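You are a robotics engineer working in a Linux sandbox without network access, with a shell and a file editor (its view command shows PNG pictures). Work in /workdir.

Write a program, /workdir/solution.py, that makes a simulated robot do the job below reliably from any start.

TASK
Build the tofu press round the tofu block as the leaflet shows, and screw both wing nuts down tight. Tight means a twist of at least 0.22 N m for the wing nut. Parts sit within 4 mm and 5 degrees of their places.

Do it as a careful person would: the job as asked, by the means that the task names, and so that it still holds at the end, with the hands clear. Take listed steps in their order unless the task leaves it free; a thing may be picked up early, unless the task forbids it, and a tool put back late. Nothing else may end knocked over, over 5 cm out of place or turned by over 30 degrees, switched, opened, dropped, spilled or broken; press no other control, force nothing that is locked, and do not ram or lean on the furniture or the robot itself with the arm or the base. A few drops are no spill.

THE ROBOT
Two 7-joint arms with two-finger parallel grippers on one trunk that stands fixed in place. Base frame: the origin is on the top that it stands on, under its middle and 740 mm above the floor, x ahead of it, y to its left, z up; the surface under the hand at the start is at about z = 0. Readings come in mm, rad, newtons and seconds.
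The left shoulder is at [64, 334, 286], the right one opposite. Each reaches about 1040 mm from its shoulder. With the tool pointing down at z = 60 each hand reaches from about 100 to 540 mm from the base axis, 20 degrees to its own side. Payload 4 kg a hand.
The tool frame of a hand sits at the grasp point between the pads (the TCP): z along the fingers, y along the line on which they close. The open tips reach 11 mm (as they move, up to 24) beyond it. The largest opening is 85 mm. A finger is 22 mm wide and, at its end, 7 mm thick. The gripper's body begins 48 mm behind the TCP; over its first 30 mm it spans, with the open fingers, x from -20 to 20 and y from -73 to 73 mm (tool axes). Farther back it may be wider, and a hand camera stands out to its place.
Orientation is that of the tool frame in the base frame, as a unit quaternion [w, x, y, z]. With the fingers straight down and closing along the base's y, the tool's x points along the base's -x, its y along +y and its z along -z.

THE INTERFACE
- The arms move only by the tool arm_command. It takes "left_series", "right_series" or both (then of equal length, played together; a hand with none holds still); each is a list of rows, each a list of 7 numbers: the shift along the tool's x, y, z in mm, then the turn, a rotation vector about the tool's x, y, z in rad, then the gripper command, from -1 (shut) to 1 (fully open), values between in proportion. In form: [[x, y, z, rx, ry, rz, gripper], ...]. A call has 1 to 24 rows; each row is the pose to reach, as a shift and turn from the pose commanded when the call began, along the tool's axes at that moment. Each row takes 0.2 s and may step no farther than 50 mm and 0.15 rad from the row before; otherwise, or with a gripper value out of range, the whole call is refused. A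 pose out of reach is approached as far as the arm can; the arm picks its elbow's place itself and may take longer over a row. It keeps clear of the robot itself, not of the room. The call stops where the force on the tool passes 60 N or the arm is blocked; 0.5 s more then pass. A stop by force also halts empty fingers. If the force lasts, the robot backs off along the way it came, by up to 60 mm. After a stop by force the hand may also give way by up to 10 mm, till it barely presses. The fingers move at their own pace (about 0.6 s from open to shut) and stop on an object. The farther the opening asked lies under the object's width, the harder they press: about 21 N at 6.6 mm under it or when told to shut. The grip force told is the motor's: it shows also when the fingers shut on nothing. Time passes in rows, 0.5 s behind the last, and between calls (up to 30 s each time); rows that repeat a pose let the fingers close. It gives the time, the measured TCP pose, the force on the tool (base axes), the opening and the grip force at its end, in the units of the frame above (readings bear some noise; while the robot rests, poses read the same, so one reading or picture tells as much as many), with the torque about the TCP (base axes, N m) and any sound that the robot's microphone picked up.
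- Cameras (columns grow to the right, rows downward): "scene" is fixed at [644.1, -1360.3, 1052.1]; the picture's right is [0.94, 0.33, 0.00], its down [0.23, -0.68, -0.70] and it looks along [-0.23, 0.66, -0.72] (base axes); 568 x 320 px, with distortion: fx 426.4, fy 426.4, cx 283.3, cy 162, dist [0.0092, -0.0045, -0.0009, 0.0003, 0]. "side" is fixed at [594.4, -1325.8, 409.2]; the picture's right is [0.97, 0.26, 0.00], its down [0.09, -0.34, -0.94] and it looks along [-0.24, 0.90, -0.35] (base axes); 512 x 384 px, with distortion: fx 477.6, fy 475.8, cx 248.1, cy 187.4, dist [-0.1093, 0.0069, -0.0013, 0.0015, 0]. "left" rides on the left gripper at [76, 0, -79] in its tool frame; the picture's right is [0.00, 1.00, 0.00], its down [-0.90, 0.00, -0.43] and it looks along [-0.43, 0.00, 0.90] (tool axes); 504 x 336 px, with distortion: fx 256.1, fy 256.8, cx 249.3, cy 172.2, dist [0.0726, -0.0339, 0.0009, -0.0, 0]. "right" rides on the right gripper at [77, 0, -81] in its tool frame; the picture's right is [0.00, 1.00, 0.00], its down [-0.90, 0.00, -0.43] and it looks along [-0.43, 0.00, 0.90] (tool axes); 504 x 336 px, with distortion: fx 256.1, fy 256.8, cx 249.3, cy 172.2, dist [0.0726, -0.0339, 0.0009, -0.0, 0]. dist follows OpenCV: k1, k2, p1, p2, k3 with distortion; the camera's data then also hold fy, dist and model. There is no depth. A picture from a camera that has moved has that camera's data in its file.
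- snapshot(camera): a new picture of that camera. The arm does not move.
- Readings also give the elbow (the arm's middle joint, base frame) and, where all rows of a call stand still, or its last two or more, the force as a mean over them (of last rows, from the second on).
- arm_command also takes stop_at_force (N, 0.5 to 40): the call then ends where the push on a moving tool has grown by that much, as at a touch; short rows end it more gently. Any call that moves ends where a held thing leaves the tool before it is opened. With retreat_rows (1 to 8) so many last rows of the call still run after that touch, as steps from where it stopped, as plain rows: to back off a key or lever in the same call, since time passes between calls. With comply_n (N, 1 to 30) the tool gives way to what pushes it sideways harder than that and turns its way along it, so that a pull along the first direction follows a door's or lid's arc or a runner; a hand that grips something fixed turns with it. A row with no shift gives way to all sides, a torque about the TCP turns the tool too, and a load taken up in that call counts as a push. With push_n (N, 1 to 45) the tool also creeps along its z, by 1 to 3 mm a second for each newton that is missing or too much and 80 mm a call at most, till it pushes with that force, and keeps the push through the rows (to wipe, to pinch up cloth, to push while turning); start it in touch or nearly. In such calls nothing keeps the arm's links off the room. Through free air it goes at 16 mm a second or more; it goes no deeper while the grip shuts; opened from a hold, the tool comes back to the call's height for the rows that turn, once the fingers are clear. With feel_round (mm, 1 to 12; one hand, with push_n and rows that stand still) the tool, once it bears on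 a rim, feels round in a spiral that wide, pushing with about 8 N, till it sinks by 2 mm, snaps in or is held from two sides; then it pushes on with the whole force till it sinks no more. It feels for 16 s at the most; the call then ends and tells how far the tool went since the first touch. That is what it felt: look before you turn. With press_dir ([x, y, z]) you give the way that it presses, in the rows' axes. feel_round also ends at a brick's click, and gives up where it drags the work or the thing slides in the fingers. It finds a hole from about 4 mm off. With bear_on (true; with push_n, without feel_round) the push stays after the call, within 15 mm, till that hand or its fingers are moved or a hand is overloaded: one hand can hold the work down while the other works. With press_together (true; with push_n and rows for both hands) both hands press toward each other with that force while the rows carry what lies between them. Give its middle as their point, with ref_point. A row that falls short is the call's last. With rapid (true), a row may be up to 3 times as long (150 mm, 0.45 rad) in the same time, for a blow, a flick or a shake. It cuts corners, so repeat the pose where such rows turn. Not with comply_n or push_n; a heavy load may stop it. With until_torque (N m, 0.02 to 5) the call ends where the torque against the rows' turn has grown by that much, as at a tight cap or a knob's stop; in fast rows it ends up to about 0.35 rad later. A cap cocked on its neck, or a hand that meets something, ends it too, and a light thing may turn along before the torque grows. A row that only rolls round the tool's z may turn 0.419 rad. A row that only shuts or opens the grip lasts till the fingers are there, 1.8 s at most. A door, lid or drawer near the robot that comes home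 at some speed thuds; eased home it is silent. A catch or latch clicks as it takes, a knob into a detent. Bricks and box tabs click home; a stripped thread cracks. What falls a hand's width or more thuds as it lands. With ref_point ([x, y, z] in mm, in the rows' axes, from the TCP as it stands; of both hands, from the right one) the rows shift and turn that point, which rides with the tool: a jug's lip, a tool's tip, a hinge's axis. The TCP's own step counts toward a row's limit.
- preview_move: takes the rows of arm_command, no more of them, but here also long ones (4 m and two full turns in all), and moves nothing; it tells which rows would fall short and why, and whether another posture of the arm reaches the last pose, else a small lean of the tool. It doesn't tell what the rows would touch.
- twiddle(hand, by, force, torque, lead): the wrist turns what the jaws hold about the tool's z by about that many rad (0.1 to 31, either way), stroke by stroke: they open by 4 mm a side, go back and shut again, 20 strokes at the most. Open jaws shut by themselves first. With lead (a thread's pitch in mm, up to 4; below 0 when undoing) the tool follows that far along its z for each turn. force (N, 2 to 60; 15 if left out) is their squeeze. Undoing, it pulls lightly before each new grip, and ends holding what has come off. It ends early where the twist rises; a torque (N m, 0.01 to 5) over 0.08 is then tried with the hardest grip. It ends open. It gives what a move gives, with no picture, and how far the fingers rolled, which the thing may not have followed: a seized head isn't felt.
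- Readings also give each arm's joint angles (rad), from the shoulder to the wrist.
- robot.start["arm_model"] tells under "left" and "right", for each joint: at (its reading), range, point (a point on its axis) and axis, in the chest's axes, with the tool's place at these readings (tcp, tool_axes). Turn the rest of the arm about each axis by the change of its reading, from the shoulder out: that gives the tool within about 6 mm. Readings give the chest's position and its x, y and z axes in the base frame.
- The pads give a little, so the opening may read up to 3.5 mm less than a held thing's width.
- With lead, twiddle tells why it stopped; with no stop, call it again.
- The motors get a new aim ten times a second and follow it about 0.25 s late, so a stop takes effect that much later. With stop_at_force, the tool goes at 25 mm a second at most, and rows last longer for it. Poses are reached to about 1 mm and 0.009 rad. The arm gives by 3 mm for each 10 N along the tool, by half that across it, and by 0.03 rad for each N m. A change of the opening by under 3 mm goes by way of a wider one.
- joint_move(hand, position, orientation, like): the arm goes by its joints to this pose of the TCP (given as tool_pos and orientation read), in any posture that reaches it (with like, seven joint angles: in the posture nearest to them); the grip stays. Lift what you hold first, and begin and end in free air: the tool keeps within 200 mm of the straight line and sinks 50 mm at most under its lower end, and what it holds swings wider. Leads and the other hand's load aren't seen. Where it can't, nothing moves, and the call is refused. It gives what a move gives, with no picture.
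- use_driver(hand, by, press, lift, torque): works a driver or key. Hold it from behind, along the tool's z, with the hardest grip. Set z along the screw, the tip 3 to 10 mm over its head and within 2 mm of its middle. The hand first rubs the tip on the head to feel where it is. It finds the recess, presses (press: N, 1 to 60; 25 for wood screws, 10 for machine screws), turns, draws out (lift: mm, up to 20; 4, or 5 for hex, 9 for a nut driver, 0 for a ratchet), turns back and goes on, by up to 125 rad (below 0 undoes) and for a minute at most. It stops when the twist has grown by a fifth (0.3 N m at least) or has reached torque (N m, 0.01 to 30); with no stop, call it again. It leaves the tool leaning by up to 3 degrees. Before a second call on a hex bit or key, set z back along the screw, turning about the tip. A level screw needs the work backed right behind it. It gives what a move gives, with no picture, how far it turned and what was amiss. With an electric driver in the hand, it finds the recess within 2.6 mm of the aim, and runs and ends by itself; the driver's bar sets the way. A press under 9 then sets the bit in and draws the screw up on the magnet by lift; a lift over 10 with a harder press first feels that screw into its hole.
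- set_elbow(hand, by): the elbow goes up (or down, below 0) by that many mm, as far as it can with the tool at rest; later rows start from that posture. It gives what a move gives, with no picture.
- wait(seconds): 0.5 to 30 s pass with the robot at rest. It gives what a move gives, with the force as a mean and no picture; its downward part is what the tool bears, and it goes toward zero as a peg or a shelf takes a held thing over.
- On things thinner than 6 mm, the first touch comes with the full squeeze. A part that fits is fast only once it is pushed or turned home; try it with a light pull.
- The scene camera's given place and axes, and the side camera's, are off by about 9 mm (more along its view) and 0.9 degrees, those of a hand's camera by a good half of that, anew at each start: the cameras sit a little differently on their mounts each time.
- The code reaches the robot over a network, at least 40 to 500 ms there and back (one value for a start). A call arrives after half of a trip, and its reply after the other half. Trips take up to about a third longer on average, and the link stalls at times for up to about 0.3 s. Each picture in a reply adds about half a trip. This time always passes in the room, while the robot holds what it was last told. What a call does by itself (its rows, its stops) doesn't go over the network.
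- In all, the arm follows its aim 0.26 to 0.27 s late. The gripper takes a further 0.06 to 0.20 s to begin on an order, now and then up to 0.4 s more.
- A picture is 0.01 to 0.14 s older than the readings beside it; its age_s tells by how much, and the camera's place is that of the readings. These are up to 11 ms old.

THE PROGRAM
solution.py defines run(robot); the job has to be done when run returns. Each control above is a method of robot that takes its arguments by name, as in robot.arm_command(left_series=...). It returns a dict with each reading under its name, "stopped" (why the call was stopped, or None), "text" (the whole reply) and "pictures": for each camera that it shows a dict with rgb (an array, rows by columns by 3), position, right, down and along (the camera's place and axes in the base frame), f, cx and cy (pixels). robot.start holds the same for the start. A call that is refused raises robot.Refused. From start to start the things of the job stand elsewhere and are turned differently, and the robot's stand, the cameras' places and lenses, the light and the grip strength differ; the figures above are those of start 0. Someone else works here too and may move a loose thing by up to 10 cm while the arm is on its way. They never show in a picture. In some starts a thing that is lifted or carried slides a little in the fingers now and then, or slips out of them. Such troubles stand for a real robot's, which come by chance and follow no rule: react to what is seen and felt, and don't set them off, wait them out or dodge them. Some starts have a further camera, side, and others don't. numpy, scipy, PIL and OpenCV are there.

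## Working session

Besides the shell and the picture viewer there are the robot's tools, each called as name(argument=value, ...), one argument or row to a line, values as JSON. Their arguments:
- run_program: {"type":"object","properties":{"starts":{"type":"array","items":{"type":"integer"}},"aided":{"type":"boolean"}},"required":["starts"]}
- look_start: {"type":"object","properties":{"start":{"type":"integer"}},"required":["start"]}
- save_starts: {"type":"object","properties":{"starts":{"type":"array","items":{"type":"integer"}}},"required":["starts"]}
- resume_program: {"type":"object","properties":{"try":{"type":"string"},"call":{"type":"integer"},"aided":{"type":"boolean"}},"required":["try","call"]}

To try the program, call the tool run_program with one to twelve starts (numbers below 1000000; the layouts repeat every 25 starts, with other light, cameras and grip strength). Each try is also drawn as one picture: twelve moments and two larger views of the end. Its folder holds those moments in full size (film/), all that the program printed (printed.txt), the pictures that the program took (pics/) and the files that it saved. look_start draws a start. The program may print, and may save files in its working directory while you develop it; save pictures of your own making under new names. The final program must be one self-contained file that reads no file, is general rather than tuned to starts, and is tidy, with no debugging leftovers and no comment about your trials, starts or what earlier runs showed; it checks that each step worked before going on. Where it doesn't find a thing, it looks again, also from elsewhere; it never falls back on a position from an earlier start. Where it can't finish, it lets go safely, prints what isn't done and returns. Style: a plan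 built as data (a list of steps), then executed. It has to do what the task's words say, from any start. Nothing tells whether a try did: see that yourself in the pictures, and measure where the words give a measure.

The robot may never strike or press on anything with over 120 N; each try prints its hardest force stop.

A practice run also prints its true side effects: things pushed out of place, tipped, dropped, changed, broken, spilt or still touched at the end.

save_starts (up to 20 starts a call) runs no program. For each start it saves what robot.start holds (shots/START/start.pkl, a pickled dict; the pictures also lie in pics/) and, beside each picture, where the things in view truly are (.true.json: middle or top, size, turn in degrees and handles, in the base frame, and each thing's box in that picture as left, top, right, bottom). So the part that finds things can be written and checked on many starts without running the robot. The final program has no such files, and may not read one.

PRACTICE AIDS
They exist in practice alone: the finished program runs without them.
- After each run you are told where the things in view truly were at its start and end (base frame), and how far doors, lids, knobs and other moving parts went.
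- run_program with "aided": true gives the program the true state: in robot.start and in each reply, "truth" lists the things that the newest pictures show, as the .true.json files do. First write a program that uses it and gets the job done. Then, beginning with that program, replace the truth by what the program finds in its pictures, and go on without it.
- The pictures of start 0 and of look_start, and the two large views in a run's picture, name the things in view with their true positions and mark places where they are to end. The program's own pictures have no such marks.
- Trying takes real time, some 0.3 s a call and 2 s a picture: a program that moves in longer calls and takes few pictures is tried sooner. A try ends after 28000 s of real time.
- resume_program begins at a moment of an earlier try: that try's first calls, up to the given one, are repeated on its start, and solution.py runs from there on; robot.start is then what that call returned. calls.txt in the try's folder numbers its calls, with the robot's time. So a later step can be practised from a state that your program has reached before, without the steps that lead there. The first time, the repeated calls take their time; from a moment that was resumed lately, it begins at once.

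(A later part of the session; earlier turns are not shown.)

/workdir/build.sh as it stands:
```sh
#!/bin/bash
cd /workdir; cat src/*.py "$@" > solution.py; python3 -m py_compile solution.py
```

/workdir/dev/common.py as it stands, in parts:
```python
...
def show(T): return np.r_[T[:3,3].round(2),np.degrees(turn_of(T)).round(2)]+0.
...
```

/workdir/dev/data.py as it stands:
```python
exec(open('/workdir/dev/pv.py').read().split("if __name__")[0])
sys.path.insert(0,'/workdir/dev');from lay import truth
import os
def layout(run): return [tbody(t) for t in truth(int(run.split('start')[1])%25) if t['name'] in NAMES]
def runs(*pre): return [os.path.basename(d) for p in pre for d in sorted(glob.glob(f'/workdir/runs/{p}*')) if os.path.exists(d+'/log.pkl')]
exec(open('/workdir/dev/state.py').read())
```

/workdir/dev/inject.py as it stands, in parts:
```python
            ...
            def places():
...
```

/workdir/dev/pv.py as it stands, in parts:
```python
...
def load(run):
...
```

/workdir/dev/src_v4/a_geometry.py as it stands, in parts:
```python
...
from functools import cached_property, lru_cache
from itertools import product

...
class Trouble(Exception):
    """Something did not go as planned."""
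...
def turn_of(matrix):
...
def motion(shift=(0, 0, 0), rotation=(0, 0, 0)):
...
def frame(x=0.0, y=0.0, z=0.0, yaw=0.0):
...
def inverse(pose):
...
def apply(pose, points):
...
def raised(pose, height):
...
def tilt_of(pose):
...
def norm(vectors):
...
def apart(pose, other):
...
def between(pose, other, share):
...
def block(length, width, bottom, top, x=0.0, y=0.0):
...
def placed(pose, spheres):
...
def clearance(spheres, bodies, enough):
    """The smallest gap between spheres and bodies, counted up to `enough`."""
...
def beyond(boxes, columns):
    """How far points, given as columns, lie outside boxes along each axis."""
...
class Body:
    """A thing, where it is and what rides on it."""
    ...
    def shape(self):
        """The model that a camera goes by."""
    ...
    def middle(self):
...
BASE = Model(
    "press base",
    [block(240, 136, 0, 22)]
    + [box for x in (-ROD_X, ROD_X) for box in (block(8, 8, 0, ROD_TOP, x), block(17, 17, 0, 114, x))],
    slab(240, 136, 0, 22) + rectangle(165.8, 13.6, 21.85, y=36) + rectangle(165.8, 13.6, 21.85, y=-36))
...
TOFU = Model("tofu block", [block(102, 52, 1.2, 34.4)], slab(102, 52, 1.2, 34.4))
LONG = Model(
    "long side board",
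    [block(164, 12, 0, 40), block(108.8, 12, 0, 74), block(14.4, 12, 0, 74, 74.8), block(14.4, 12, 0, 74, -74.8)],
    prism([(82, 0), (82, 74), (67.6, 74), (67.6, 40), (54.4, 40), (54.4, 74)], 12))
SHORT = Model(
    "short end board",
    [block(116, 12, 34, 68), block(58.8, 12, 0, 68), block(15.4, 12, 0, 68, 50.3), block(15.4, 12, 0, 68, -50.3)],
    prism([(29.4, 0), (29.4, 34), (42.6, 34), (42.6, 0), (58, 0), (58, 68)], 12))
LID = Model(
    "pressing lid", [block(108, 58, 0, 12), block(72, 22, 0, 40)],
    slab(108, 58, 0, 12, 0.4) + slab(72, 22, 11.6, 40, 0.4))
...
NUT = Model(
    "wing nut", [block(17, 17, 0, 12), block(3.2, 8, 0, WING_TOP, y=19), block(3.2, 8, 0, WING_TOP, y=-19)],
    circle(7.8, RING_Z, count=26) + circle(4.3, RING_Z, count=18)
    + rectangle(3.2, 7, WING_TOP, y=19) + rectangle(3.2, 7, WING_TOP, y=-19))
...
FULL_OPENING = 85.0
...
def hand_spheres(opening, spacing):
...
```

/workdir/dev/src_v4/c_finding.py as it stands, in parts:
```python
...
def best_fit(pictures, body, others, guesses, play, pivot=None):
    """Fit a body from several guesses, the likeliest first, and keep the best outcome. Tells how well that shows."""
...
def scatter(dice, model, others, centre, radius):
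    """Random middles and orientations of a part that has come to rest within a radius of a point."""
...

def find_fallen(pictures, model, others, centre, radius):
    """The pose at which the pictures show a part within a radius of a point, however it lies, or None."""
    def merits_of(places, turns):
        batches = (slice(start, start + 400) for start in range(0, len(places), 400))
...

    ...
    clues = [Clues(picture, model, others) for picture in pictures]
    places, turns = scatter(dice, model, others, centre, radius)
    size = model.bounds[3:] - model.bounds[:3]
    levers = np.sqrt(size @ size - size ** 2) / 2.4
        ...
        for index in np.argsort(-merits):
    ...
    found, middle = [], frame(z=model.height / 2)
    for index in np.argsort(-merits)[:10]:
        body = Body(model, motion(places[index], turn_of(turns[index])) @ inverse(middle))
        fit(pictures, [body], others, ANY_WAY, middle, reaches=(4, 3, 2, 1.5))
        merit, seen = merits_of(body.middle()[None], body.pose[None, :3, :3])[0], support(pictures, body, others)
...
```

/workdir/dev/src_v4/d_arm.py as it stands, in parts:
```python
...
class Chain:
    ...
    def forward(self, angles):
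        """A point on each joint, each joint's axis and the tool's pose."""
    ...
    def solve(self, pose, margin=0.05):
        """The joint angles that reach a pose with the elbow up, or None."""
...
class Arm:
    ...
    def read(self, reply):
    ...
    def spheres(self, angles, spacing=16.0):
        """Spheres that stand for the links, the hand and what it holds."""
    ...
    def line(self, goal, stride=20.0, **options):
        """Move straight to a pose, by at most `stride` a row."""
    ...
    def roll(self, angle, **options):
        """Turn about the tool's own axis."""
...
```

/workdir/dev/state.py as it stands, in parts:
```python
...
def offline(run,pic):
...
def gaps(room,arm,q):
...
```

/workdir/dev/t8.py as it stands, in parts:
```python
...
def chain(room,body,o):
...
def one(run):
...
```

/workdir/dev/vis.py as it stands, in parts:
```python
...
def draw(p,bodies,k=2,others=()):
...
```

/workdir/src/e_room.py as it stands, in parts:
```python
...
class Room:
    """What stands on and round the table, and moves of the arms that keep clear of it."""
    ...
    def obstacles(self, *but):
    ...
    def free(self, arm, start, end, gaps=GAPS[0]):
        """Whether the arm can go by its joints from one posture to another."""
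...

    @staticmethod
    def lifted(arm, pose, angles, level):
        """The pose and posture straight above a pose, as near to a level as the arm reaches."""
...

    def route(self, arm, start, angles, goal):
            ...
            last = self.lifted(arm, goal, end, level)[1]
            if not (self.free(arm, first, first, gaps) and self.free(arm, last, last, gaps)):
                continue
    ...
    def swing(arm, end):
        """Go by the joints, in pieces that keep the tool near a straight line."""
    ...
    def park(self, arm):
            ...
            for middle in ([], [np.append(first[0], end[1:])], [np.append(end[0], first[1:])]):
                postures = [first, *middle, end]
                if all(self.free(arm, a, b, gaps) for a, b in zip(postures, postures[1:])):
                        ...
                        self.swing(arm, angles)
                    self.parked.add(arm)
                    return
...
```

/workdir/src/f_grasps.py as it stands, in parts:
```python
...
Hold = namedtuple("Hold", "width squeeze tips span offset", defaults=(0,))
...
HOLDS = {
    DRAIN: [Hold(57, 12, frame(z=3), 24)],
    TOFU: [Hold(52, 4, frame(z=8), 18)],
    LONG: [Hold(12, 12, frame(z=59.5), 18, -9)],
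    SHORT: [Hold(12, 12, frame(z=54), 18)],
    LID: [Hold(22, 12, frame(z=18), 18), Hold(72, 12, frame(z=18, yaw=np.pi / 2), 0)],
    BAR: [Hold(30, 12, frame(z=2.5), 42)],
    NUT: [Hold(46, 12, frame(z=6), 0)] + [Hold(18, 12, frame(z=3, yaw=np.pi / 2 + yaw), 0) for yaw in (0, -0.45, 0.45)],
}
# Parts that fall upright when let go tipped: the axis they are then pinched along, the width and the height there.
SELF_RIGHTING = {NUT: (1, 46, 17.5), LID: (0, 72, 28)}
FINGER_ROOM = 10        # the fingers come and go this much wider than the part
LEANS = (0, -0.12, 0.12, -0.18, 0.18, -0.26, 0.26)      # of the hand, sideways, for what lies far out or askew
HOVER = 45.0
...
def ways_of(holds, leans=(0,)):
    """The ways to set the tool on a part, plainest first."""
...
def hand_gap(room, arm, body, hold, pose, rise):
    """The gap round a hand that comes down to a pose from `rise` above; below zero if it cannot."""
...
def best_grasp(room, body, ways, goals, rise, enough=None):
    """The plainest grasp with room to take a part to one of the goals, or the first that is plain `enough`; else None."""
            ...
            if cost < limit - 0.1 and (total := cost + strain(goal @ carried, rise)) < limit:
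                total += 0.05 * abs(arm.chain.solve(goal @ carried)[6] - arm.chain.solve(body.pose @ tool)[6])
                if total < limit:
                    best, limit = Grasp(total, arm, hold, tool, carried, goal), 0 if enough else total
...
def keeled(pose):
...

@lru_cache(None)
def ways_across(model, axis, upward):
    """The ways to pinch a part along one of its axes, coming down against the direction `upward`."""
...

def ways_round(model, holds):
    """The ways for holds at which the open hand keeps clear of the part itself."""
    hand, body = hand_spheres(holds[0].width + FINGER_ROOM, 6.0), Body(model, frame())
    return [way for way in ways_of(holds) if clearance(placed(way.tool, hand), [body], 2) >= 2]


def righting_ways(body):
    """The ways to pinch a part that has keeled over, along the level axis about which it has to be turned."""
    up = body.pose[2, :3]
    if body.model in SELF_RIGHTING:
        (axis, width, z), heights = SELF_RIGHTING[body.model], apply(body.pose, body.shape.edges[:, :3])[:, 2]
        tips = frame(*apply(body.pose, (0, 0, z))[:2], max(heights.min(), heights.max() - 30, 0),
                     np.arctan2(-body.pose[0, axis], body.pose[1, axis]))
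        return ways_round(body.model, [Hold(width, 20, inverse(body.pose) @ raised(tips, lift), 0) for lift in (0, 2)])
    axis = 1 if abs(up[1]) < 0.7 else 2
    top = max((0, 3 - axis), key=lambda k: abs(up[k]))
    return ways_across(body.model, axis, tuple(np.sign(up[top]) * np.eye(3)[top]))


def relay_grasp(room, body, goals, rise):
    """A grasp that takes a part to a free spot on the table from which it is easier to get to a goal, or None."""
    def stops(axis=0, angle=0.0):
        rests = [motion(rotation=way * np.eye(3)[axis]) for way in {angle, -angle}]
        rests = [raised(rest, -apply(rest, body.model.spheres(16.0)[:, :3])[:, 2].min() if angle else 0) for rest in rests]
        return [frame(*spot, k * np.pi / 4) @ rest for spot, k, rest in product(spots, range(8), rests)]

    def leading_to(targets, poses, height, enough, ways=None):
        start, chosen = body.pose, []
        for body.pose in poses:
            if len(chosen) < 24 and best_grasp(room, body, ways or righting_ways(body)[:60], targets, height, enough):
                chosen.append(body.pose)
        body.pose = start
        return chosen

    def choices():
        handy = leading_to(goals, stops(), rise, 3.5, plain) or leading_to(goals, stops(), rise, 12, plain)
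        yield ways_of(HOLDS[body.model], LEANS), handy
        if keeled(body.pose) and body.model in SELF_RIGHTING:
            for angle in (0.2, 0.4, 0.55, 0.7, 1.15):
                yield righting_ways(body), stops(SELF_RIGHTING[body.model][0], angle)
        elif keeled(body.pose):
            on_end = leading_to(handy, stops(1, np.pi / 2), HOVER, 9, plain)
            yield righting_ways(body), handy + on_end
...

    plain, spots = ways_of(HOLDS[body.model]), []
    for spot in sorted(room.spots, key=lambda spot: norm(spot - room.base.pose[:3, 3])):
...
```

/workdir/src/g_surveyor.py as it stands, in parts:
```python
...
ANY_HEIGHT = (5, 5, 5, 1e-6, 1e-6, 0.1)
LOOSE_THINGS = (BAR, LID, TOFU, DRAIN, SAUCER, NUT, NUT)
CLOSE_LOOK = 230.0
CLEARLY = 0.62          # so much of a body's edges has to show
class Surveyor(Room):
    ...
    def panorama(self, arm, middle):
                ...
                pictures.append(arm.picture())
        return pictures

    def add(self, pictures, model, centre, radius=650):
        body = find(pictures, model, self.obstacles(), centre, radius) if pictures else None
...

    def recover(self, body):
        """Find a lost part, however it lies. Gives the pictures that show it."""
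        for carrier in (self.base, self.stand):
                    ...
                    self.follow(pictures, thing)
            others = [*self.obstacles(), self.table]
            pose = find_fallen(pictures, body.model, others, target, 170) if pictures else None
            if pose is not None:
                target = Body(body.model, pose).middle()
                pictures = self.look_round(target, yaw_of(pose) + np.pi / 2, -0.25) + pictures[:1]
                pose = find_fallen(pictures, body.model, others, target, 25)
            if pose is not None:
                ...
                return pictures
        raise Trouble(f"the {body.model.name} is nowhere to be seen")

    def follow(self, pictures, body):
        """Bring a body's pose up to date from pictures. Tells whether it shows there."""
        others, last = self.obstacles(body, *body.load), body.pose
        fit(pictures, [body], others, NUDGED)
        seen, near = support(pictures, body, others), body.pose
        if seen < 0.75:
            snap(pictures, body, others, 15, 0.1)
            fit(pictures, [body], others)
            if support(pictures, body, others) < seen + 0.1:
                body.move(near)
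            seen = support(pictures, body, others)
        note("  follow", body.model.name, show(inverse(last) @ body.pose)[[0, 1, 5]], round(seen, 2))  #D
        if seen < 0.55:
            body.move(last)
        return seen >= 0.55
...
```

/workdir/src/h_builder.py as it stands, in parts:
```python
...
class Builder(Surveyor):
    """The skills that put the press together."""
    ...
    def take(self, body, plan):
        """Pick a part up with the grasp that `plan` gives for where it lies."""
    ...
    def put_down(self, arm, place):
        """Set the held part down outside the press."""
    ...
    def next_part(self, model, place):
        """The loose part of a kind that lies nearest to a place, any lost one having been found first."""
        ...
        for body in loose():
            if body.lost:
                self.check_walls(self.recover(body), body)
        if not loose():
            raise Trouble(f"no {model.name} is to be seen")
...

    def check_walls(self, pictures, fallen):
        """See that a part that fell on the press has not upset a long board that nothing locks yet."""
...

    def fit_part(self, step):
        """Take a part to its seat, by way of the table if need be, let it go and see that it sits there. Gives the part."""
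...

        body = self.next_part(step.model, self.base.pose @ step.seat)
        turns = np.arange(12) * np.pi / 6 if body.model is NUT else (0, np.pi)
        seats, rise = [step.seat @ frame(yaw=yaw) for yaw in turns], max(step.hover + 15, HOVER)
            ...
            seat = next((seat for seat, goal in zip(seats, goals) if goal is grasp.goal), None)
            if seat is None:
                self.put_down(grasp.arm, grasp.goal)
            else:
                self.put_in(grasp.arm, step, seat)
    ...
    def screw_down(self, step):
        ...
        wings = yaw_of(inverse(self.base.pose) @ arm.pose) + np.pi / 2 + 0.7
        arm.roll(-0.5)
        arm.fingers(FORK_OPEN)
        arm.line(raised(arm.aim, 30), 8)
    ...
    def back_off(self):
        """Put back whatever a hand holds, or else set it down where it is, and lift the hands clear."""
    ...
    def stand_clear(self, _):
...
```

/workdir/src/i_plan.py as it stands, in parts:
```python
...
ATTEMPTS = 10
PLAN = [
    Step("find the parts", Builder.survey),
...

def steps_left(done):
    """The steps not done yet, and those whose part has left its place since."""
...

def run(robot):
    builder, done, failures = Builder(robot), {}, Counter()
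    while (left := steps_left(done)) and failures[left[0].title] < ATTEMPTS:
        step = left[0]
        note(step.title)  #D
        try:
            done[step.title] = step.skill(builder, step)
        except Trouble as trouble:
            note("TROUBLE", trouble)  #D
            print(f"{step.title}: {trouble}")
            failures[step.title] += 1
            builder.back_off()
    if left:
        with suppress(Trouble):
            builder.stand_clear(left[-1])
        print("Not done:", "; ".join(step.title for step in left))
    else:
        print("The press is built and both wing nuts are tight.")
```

View /workdir/pics/z.png

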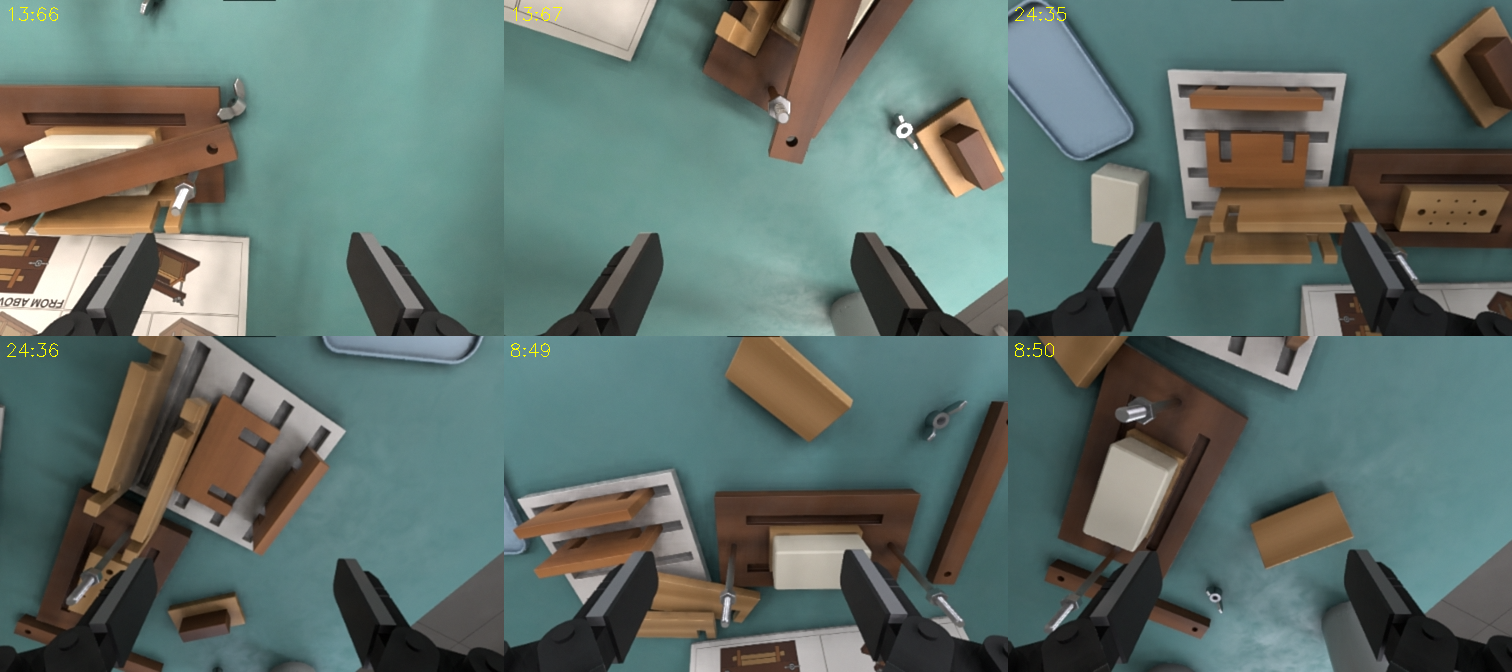

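```bash
cd /workdir && cat > /tmp/e.py <<'E'
import sys;sys.path.insert(0,'/workdir/dev');from ed import *
between(F,'# Parts that fall upright','FINGER_ROOM =','''SELF_RIGHTING = {NUT: 1, LID: 0}        # parts that fall upright when let go tipped about this axis
''')
between(F,'@lru_cache(None)\ndef ways_across','def relay_grasp','''def ways_round(model, holds):
    """The ways for holds at which the open hand keeps clear of the part itself."""
    hand, body = hand_spheres(holds[0].width + FINGER_ROOM, 6.0), Body(model, frame())
    return [way for way in ways_of(holds) if clearance(placed(way.tool, hand), [body], 2) >= 2]


@lru_cache(None)
def ways_across(model, axis, top, sense):
    """The ways to pinch a part along one of its axes, coming down on one end of another."""
    across, upward, ways = np.eye(3)[axis], sense * np.eye(3)[top], []
    for box in model.boxes if model is LID else [model.bounds]:
        axes = np.column_stack([np.cross(across, upward), across, upward])
        length, width, height = np.rint(np.abs((box[3:] - box[:3]) @ axes))
        face = motion((box[:3] + box[3:] + height * upward) / 2, turn_of(axes))
        if width + FINGER_ROOM <= FULL_OPENING:
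            ways += ways_round(model, [Hold(width, 3 if model is TOFU else 20, face @ frame(z=-depth), 6 * (length // 20))
                                       for depth in np.minimum(height - (1.5, 4, 6.5), (28, 20, 13))])
    return ways


def righting_ways(body):
    """The ways to pinch a part that has keeled over."""
    if body.model is NUT:
        floor = max(apply(body.pose, body.shape.edges[:, :3])[:, 2].min(), 0)
        tips = frame(*apply(body.pose, (0, 0, 17.5))[:2], floor, np.arctan2(-body.pose[0, 1], body.pose[1, 1]))
        return ways_round(NUT, [Hold(46, 20, inverse(body.pose) @ raised(tips, lift), 0) for lift in (0, 2)])
    up = body.pose[2, :3]
    ways = [ways_across(body.model, axis, top, np.sign(up[top]))
            for axis, top in permutations(range(3), 2) if abs(up[top]) > 0.45]
    return sorted(sum(ways, []), key=lambda way: way.cost)


''')
between(F,'        if keeled(body.pose) and body.model in SELF_RIGHTING','        elif keeled','''        if keeled(body.pose) and body.model in SELF_RIGHTING:
            ways = righting_ways(body)
            for angle in (0.2, 0.4, 0.55, 0.7, 1.15, 2.1):
                yield ways, stops(SELF_RIGHTING[body.model], angle)
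''')
sub(A,'from itertools import product','from itertools import permutations, product')
sub(A,'block(72, 22, 0, 40)]','block(72, 22, 10, 40)]')
# search seeds
sub(C,'''def find_fallen(pictures, model, others, centre, radius):
    """The pose at which the pictures show a part within a radius of a point, however it lies, or None."""
''','''def jostle(dice, model, hints, count=4000):
    """Random middles and orientations of a part that lies at one of some poses, or rests a little above it."""
    poses, spread = dice.choice(hints, count), dice.random((count, 1))
    shifts, swings = spread * dice.normal((0, 0, 20), (5, 5, 12), (count, 3)), spread * dice.normal(0, 0.15, (count, 3))
    turns = poses[:, :3, :3] @ Rotation.from_rotvec(swings).as_matrix()
    return poses[:, :3] @ (0, 0, model.height / 2, 1) + shifts, turns


def find_fallen(pictures, model, others, centre, radius, hints):
    """The pose at which the pictures show a part, however it lies, round a point or near a hinted pose; or None."""
''')
sub(C,'''    places, turns = scatter(dice, model, others, centre, radius)
''','''    places, turns = map(np.concatenate, zip(scatter(dice, model, others, centre, radius), jostle(dice, model, hints)))
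''')
sub(C,'''    for index in np.argsort(-merits)[:10]:
        body = Body(model, motion(places[index], turn_of(turns[index])) @ inverse(middle))
''','''    for pose in hints + [motion(places[k], turn_of(turns[k])) @ inverse(middle) for k in np.argsort(-merits)[:10]]:
        body = Body(model, pose)
''')
sub(G,'''    def recover(self, body):
        """Find a lost part, however it lies. Gives the pictures that show it."""''','''    def recover(self, body, seat):
        """Find a lost part, however it lies; it may also have fallen into its seat."""''')
sub(G,'''            others = [*self.obstacles(), self.table]
            pose = find_fallen(pictures, body.model, others, target, 170) if pictures else None
''','''            self.check_walls(pictures)
            others = [*self.obstacles(), self.table]
            pose = find_fallen(pictures, body.model, others, target, 170, [seat]) if pictures else None
''')
sub(G,'others, target, 25)','others, target, 25, [pose])')
sub(G,'''                return pictures
        raise Trouble(f"the {body.model.name} is nowhere to be seen")
''','''                return
        raise Trouble(f"the {body.model.name} is nowhere to be seen")

    def check_walls(self, pictures):
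        """Count a long board as loose again if nothing locks it yet and it is seen to lean in its groove."""
        if any(part.model is SHORT for part in self.base.load):
            return
        for board in [part for part in self.base.load if part.model is LONG]:
            upright, others = board.pose, self.obstacles()
            guesses = [upright @ motion(rotation=(roll, 0, 0)) for roll in (0, -0.1, 0.1, -0.2, 0.2, -0.3, 0.3)]
            if best_fit(pictures, board, others, guesses, LEANING) > CLEARLY and tilt_of(board.pose) > 0.06:
                self.base.load.remove(board)
                note("NOTE wall leans", show(inverse(upright) @ board.pose))  #D
            else:
                board.pose = upright
''')
sub(G,'''LOOSE_THINGS =''','''LEANING = (1, 1, 1, 0.1, 0.01, 0.01)
LOOSE_THINGS =''')
between(H,'    def check_walls(','    def fit_part(','''    def relay(self, body, grasp, place):
        """Set a part down where its grasp leads, and see how it comes to lie."""
        self.put_down(grasp.arm, grasp.goal)
        if body.lost:
            self.recover(body, place)

    def clear_press(self, model):
        """Take whatever lies loose on the press off it, unless it is of the kind that goes in next."""
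        for body in self.things:
            over = (beyond(BASE.bounds, apply(inverse(self.base.pose), body.middle())[:, None]) < 0).all()
            if over and body.model in HOLDS and body.model is not model and not body.lost and body not in self.base.load:
                self.relay(body, self.take(body, lambda: relay_grasp(self, body, [], HOVER)), body.pose)

''')
sub(H,'''                self.check_walls(self.recover(body), body)
''','''                built = [part for part in self.base.load if not part.lost]
                self.recover(body, place)
                if self.base.load != built:
                    raise Trouble("a long side board has been upset")
''')
sub(H,'''            if seat is None:
                self.put_down(grasp.arm, grasp.goal)
''','''            if seat is None:
                self.relay(body, grasp, goals[0])
''')
sub(H,'''            if body.lost:
                self.recover(body)
        raise''','''        raise''')
sub(H,'''        body = self.next_part(step.model, self.base.pose @ step.seat)
''','''        self.clear_press(step.model)
        body = self.next_part(step.model, self.base.pose @ step.seat)
''')
sub(F,'''        handy = leading_to(goals, stops(), rise, 3.5, plain) or leading_to(goals, stops(), rise, 12, plain)
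''','''        handy = leading_to(goals, stops(), rise, 3.5, plain) or leading_to(goals, stops(), rise, 12, plain) if goals else stops()
''')
between(I,'def steps_left(done)','def run(','''def steps_left(builder, done):
    """The steps not done yet, and those whose part has left its place since."""
    for title in [title for title, part in done.items() if part and (part.lost or part not in builder.base.load)]:
        del done[title]
    return [step for step in PLAN if step.title not in done]


''')
sub(I,'steps_left(done)) and','steps_left(builder, done)) and')
E
python3 /tmp/e.py; cat > dev/t7.py <<'E'
# fallen search on logged looks: t7.py run:start:firstpic:name[:x,y] ...
exec(open('/workdir/dev/data.py').read())
def note(*a): print(*a)
ims=[]
for a in sys.argv[1:]:
    r,s,p,name=a.split(':');p=int(p);run=f'{r}_start{s}';L,P=load(run);room,arm=offline(run,p);pics=P[p:p+3]
    body=max((b for b in room.things if name in b.model.name),key=lambda b:b.pose[2,3]);body.lost=True;room.base.load=[b for b in room.base.load if b is not body]
    st=[s for s in PLAN if s.model is body.model and not any(b.model is body.model and apart(b.pose,room.base.pose@s.seat)<3 for b in room.base.load)][0]
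    room.follow(pics,room.base);room.check_walls(pics);t0=time.time()
    pose=find_fallen(pics,body.model,[*room.obstacles(),room.table],body.middle(),170,[room.base.pose@st.seat]);print(time.time()-t0,[(t['centre'],t['tilt']) for t in L['log'][p][4] or [] if name in t['name']])
    if pose is not None: body.pose=pose;body.lost=False;print(body.middle())
    ims.append(np.hstack([draw(q,room.obstacles(),1) for q in pics]))
cv2.imwrite('pics/z.png',np.vstack(ims))
E
OMP_NUM_THREADS=1 python3 dev/t7.py 026:317:56:short 026:320:76:lid
```

```text
  follow press base [-0.07  0.18  0.08] 0.47
NOTE wall leans [ -0.36   0.22   1.13 -16.55   0.41   0.12]
NOTE wall leans [-0.42  0.39  1.41 19.17  0.33 -0.24]
NOTE fallen short end board [ 423.19 -299.4    50.98] 31 1.31 0.94
15.018110036849976 [([436.0, -287.0, 80.0], 31), ([593.0, -370.0, 40.0], 0)]
[ 435.76081483 -287.02653941   80.05174831]
  follow press base [0.21 0.23 0.06] 0.7
NOTE fallen pressing lid [ 365.94 -269.31   73.69] 0 1.37 0.89
13.94529104232788 [([366.0, -269.0, 94.0], 0)]
[ 365.82724734 -269.34087062   93.69279319]
```

```bash
cd /workdir && OMP_NUM_THREADS=1 timeout 570 python3 dev/t8.py 025_start8 025_start2 026:303:40 026:309:43 026:312:29; cat > /tmp/d.py <<'E'
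exec(open('/workdir/dev/data.py').read())
room,arm=offline('026_start311',88);b=max((b for b in room.things if b.model is NUT),key=lambda b:b.pose[2,3]);print(show(inverse(room.base.pose)@b.pose))
for w in ways_of(HOLDS[NUT]):
    g=[round(hand_gap(room,a,b,w.hold,b.pose@w.tool,HOVER),1) for a in room.arms]
    if max(g)>0: print(w.hold.width,round(w.cost,1),g)
E
OMP_NUM_THREADS=1 python3 /tmp/d.py
```

```text
8 p27 long  tilt 35 z 54: r w12 52>37 rest0 c11.6; r w12 0>0 rest0 c2.2; 2s
8 p51 press tilt 140 z 22: STUCK 94s
8 p57 cross tilt 0 z 8: r w30 0>0 rest0 c0.1; 0s
2 p13 drain tilt 18 z 37: r w57 11>0 rest0 c4.8; r w57 7>7 rest0 c2.8; 10s
2 p19 tofu  tilt 0 z 22: r w52 8>7 rest0 c1.3; 0s
2 p25 long  tilt 8 z 48: r w12 8>0 rest0 c0.0; 0s
2 p31 long  tilt 9 z 48: r w12 9>0 rest0 c0.0; 0s
2 p37 short tilt 102 z 27: r w68 40>53 rest90 c5.6; l w12 53>37 rest0 c4.8; l w12 37>37 rest0 c3.5; 44s
2 p43 short tilt 5 z 54: r w12 12>7 rest0 c3.6; 1s
2 p54 cross tilt 1 z 8: r w30 1>0 rest0 c0.1; 0s
2 p60 wing  tilt 126 z 8: r w46 37>58 rest32 c12.0; r w46 0>0 rest0 c0.3; 1s
21 p13 drain tilt 5 z 28: r w57 12>7 rest0 c2.6; 1s
21 p19 tofu  tilt 17 z 44: l w52 18>7 rest0 c1.6; 0s
21 p25 long  tilt 3 z 57: r w12 3>0 rest0 c0.0; 0s
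21 p31 long  tilt 23 z 56: r w12 23>0 rest0 c0.1; 0s
21 p37 short tilt 1 z 50: r w12 37>37 rest0 c3.4; 1s
21 p43 short tilt 1 z 50: r w12 37>37 rest0 c3.4; 1s
21 p57 wing  tilt 99 z 8: l w46 22>55 rest23 c5.8; r w46 22>22 rest0 c1.6; 1s

24 p19 tofu  tilt 0 z 18: r w52 8>7 rest0 c0.6; 0s
24 p25 long  tilt 0 z 53: r w12 0>0 rest0 c0.0; 0s
24 p31 long  tilt 2 z 56: r w12 2>0 rest0 c0.0; 0s
24 p37 short tilt 90 z 22: STUCK 39s
24 p43 short tilt 85 z 17: r w68 30>53 rest90 c7.1; r w12 53>37 rest0 c4.8; r w12 37>37 rest0 c3.5; 52s
24 p49 press tilt 27 z 30: l w22 28>7 rest0 c2.5; 0s
24 p55 cross tilt 1 z 8: r w30 1>0 rest0 c0.8; 0s
24 p61 wing  tilt 1 z 48: r w46 1>0 rest0 c0.1; 0s
24 p67 wing  tilt 1 z 32: l w18 7>7 rest0 c8.5; 0s
026:303:40 long  tilt 74 z 24: r w74 46>53 rest90 c12.8; r w12 53>37 rest0 c4.8 NOROUTE; l w12 0>0 rest0 c2.2; 13s
026:309:43 long  tilt 109 z 17: r w74 24>15 rest90 c11.7; l w74 30>60 rest90 c5.3; r w12 53>37 rest0 c4.8; r w12 0>0 rest0 c2.2; 30s
026:312:29 long  tilt 90 z 6: r w74 0>0 rest90 c0.1; r w74 37>53 rest90 c4.8; r w12 53>37 rest0 c4.8; r w12 0>0 rest0 c2.2; 16s
[ 72.54 -31.3   89.86  -0.     0.   -68.05]
```

```bash
cd /workdir && cat > /tmp/e.py <<'E'
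import sys;sys.path.insert(0,'/workdir/dev');from ed import *
sub(F,'''for yaw in (0, -0.45, 0.45)],''','''for yaw in (0, -0.45, 0.45)]
    + [Hold(3, 12, frame(z=10, yaw=np.pi / 2), 0, offset) for offset in (-21, 21)],''')
E
python3 /tmp/e.py; OMP_NUM_THREADS=1 timeout 570 python3 dev/t8.py 026:311:88; cat > /tmp/d.py <<'E'
exec(open('/workdir/dev/data.py').read())
room,arm=offline('025_start8',51);n,p=pickle.load(open('/tmp/fallen_025_start8.pkl','rb'))[51];b=Body(LID,p);print(p.round(2),apply(p,LID.edges[:,:3])[:,2].min(),[x.model.name for x in room.things])
W=righting_ways(b);print(Counter(w.hold.width for w in W))
n=0
for w in W:
    g=[round(hand_gap(room,a,b,w.hold,b.pose@w.tool,HOVER),1) for a in room.arms]
    if max(g)>0 and n<8: n+=1;print(w.hold.width,round(w.cost,1),g)
print([(w.hold.width,round(180-np.degrees(tilt_of(p@w.tool)))) for w in W[:12]])
room,arm=offline('025_start13',68);n,p=pickle.load(open('/tmp/fallen_025_start13.pkl','rb'))[68];print((inverse(room.base.pose)@p).round(2))
E
OMP_NUM_THREADS=1 python3 /tmp/d.py; grep DROP runs/025_start8/notes.txt | grep lid
```

```text
026:311:88 wing  tilt 0 z 100: r w3 0>0 rest0 c18.6; 1s
[[   0.16   -0.76   -0.63  272.41]
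 [  -0.99   -0.12   -0.1  -284.77]
 [   0.      0.64   -0.77   37.71]
 [   0.      0.      0.      1.  ]] 0.4811454719294659 ['press base', 'board stand', 'leaflet', 'cross bar', 'tofu block', 'drain board', 'saucer', 'wing nut', 'wing nut']
Counter({np.float64(58.0): 726, np.float64(12.0): 242, np.float64(72.0): 42})
58.0 0.0 [np.float64(4.4), np.float64(4.4)]
58.0 0.0 [np.float64(4.4), np.float64(4.4)]
58.0 0.5 [np.float64(5.1), np.float64(5.1)]
58.0 0.5 [np.float64(4.7), -1]
58.0 0.5 [np.float64(4.7), -1]
58.0 0.5 [np.float64(5.1), np.float64(5.1)]
58.0 0.8 [7.0, -1]
58.0 0.8 [np.float64(0.6), np.float64(0.6)]
[(np.float64(58.0), 40), (np.float64(58.0), 40), (np.float64(58.0), 40), (np.float64(58.0), 40), (np.float64(58.0), 40), (np.float64(58.0), 40), (np.float64(72.0), 50), (np.float64(72.0), 50), (np.float64(58.0), 40), (np.float64(58.0), 40), (np.float64(58.0), 40), (np.float64(58.0), 40)]
[[  -0.59   -0.46    0.66 -141.3 ]
 [  -0.17   -0.73   -0.66  -45.4 ]
 [   0.79   -0.5     0.35    8.15]
 [   0.      0.      0.      1.  ]]
193 p51 DROP pressing lid | 0.68 [352.0, -251.0, 167.0] | ([260.0, -286.0, 22.0], [-12.0, 56.0], -81.0, 142)
```

```bash
cd /workdir && cat > /tmp/e.py <<'E'
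import sys;sys.path.insert(0,'/workdir/dev');from ed import *
between(F,'def relay_grasp','    plain, spots =','''def relay_grasp(room, body, goals=(), rise=HOVER):
    """A grasp that takes a part to a free spot on the table from which it is easier to get to a goal, or None."""
    def stops(axis=0, angle=0.0):
        rests = [motion(rotation=way * np.eye(3)[axis]) for way in {angle, -angle}]
        rests = [raised(rest, -apply(rest, body.model.spheres(16.0)[:, :3])[:, 2].min() if angle else 0) for rest in rests]
        return [frame(*spot, k * np.pi / 4) @ rest for spot, k, rest in product(spots, range(8), rests)]

    def leading_to(targets, poses, height, enough, ways=None):
        start, chosen = body.pose, []
        for pose in poses:
            body.pose = pose
            if len(chosen) < 24 and best_grasp(room, body, ways or righting_ways(body)[:60], targets, height, enough):
                chosen.append(pose)
        body.pose = start
        return chosen

    def choices():
        upright = stops()
        if goals:
            upright = leading_to(goals, upright, rise, 3.5, plain) or leading_to(goals, upright, rise, 12, plain)
        yield ways_of(HOLDS[body.model], LEANS), upright
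        if keeled(body.pose):
            ways, (axis, lying) = righting_ways(body), SELF_RIGHTING.get(body.model, (0, np.pi / 2))
            if body.model in SELF_RIGHTING:
                stages = [stops(axis, angle) for angle in (0.2, 0.4, 0.55, 0.7)]
            else:
                stages = [leading_to(upright, stops(1, np.pi / 2), HOVER, 9, plain) + upright]
            yield from product([ways], stages)
            yield ways, leading_to(stages[-1][:48], stops(axis, lying), HOVER, 9) or stops(axis, lying)

''')
between(F,'SELF_RIGHTING = ','FINGER_ROOM =','''# Parts that fall upright when let go tipped: the axis that they tip about, and an angle at which they fall over.
SELF_RIGHTING = {NUT: (1, 1.15), LID: (0, 2.55)}
''')
sub(H,'relay_grasp(self, body, [], HOVER)','relay_grasp(self, body)')
E
python3 /tmp/e.py; OMP_NUM_THREADS=1 timeout 570 python3 dev/t8.py 025_start8; cat > /tmp/d.py <<'E'
exec(open('/workdir/dev/t8.py').read().split('from multip')[0])
_r=Room.route
def route(self,arm,s,q,goal):
    w=_r(self,arm,s,q,goal)
    if not w:
        e=arm.chain.solve(goal)
        for lv in (300,420):
            a,b=self.lifted(arm,s,q,lv),self.lifted(arm,goal,e,lv);print(show(a[0]),a[1].round(2),show(b[0]),b[1].round(2))
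            print([gaps(self,arm,x) for x in np.linspace(a[1],b[1],7)])
    return w
Room.route=route
print(one('026:303:40'))
E
OMP_NUM_THREADS=1 python3 /tmp/d.py
```

```text
8 p27 long  tilt 35 z 54: r w12 52>37 rest0 c11.6; r w12 0>0 rest0 c2.2; 2s
8 p51 press tilt 140 z 22: r w58 40>34 rest146 c1.0; r w12 56>58 rest32 c11.5; r w22 0>0 rest0 c0.1; 93s
8 p57 cross tilt 0 z 8: r w30 0>0 rest0 c0.1; 0s
[ 376.97 -661.36  165.    -95.67   95.67   47.45] [-1.07  1.09  0.    0.91 -0.43  1.97 -0.49] [ 208.02  121.54  195.    105.86 -105.86   35.67] [ 1.34  0.99  0.    0.83  0.15  1.96 -2.9 ]
[{}, {}, {'short end board': -6}, {'long side board': 14, 'press base': 10}, {}, {}, {}]
[ 376.97 -661.36  165.    -95.67   95.67   47.45] [-1.07  1.09  0.    0.91 -0.43  1.97 -0.49] [ 208.02  121.54  195.    105.86 -105.86   35.67] [ 1.34  0.99  0.    0.83  0.15  1.96 -2.9 ]
[{}, {}, {'short end board': -6}, {'long side board': 14, 'press base': 10}, {}, {}, {}]
026:303:40 long  tilt 74 z 24: r w74 46>53 rest90 c12.8; r w12 53>37 rest0 c4.8 NOROUTE; l w12 0>0 rest0 c2.2; 14s
```

```bash
cd /workdir && cat > /tmp/e.py <<'E'
import sys;sys.path.insert(0,'/workdir/dev');from ed import *
between(E,'            if not (self.free(arm, first, first, gaps)','    @staticmethod\n    def swing','''            if self.free(arm, first, first, gaps) and self.free(arm, last, last, gaps):
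                for vias in self.detours(arm, first, last, level + 30):
                    if self.all_free(arm, [first, *vias, last], gaps):
                        return top, [*vias, last]
        return None

    @staticmethod
    def detours(arm, first, last, level):
        """Postures to go through between two others: none, one at an easy reach, or two with the whole arm raised."""
        yield []
        via = arm.chain.forward((first + last) / 2)[2]
        outward = via[:2, 3] - arm.chain.shoulder[:2]
        via[:3, 3] = *(via[:2, 3] - outward * (1 - np.clip(norm(outward), 330, 480) / norm(outward))), level
        if (middle := arm.chain.solve(via)) is not None:
            yield [middle]
        yield [posture - 0.3 * np.eye(7)[1] for posture in (first, last)]

''')
sub(E,'''    @staticmethod
    def lifted(''','''    def all_free(self, arm, postures, gaps):
        return all(self.free(arm, start, end, gaps) for start, end in zip(postures, postures[1:]))

    @staticmethod
    def lifted(''')
between(E,'                postures = [first, *middle, end]','                    self.parked.add','''                if self.all_free(arm, [first, *middle, end], gaps):
                    arm.line(top)
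                    for angles in (*middle, end):
                        self.swing(arm, angles)
''')
sub(F,'''                total += 0.05 * abs(arm.chain.solve(goal @ carried)[6] - arm.chain.solve(body.pose @ tool)[6])
''','''                sweep, *_, roll = np.abs(arm.chain.solve(goal @ carried) - arm.chain.solve(body.pose @ tool))
                total += 0.2 * sweep + 0.05 * roll
''')
sub(H,'''        arm.roll(-0.5)
''','')
between(I,'def run(robot)',None,'''def run(robot):
    builder, done, failures = Builder(robot), {}, Counter()
    while (left := steps_left(builder, done)) and failures[left[0].title] < ATTEMPTS:
        step = left[0]
        note(step.title)  #D
        try:
            done[step.title] = step.skill(builder, step)
        except (Trouble, ArithmeticError, LookupError, ValueError, cv2.error) as trouble:
            note("TROUBLE", trouble if isinstance(trouble, Trouble) else "CRASH " + traceback.format_exc())  #D
            print(f"{step.title}: {trouble}")
            failures[step.title] += 1
            builder.back_off()
    if left:
        with suppress(Trouble):
            builder.stand_clear(left[-1])
        print("Not done:", "; ".join(step.title for step in left))
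    else:
        print("The press is built and both wing nuts are tight.")
''')
E
python3 /tmp/e.py; OMP_NUM_THREADS=1 timeout 570 python3 dev/fake.py 0 25
```

```text
0 ok r0 r7 r0 r0 r15 r15 l15 l22 r7 l0 13s 
1 ok r7 r7 r0 r0 r15 r15 l0 l22 r7 l0 13s 
2 ok r7 r7 r0 r0 r15 r37 l0 l0 l0 r0 10s 
3 ok r7 r7 r0 r0 r15 r15 r15 l15 r0 l22 11s 
4 ok r7 r7 r0 r0 r37 r37 r0 r0 r37 r15 10s 
5 ok r7 r7 r0 r0 r15 r15 r0 r0 r15 r22 11s 
6 ok r7 r7 r0 r0 r15 r15 r0 r0 r22 r22 11s 
7 ok r15 r7 r0 r0 r15 r15 r0 r7 r7 r0 14s {'unreachable row [ 383. -166.   99.]': 1}
8 ok r0 r7 r0 r0 r15 r15 r15 r0 r7 r15 11s 
9 ok l0 r7L r7 r0 r0 r15 r15 r7 l0 r7 l0 15s 
10 ok r7 r7 r0 r0 r15 r15 r0 r30 r22 l0 12s 
11 ok r7 r7 r0 r0 r15 r15 r7 r30 r15 r37 12s 
12 ok r7 r7 r0 r0 r15 r15 r30 r15 r7 l15 11s 
13 ok r7 r0 r0 r0 r15 r37 r0 r0 r0 r0 9s 
14 ok r7 r7 r0 r0 r15 r15 r15 l0 r7 r0 11s {'unreachable row [ 383. -166.   99.]': 1}
15 ok l7 r7 r0 r0 r15 r15 l0 l37 r0 l15 9s 
16 ok r7 r7 r0 r0 r15 r15 r7 r0 l0 r37 9s 
17 ok l7 r7 r0 r0 r15 r15 l7 r30 l15 l15 12s 
18 ok l22 l7 r7 r0 r0 r15 r15 r30 l0 r0 r0 14s 
19 ok r7 r0 r0 r0 r15 r15 r15 r0 r0 r0 11s 
20 ok r15 r7 r0 r0 r15 r37 r0 r15 l15 l7 12s 
21 ok r7 r0 r0 r0 r15 r37 r22 r0 r7 l0 11s 
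22 ok r7 r7 r0 r0 r15 r37 l0 l0 r0 r7 10s 
23 ok r15 r7 r0 r0 r15 r15 r37 r0 r0 r7 9s 
24 ok r7 r7 r0 r0 r37 r15 r22 r0 r30 r37 8s 
```

```bash
cd /workdir && ./build.sh dev/common.py dev/logged.py
```

```text
(no output)
```

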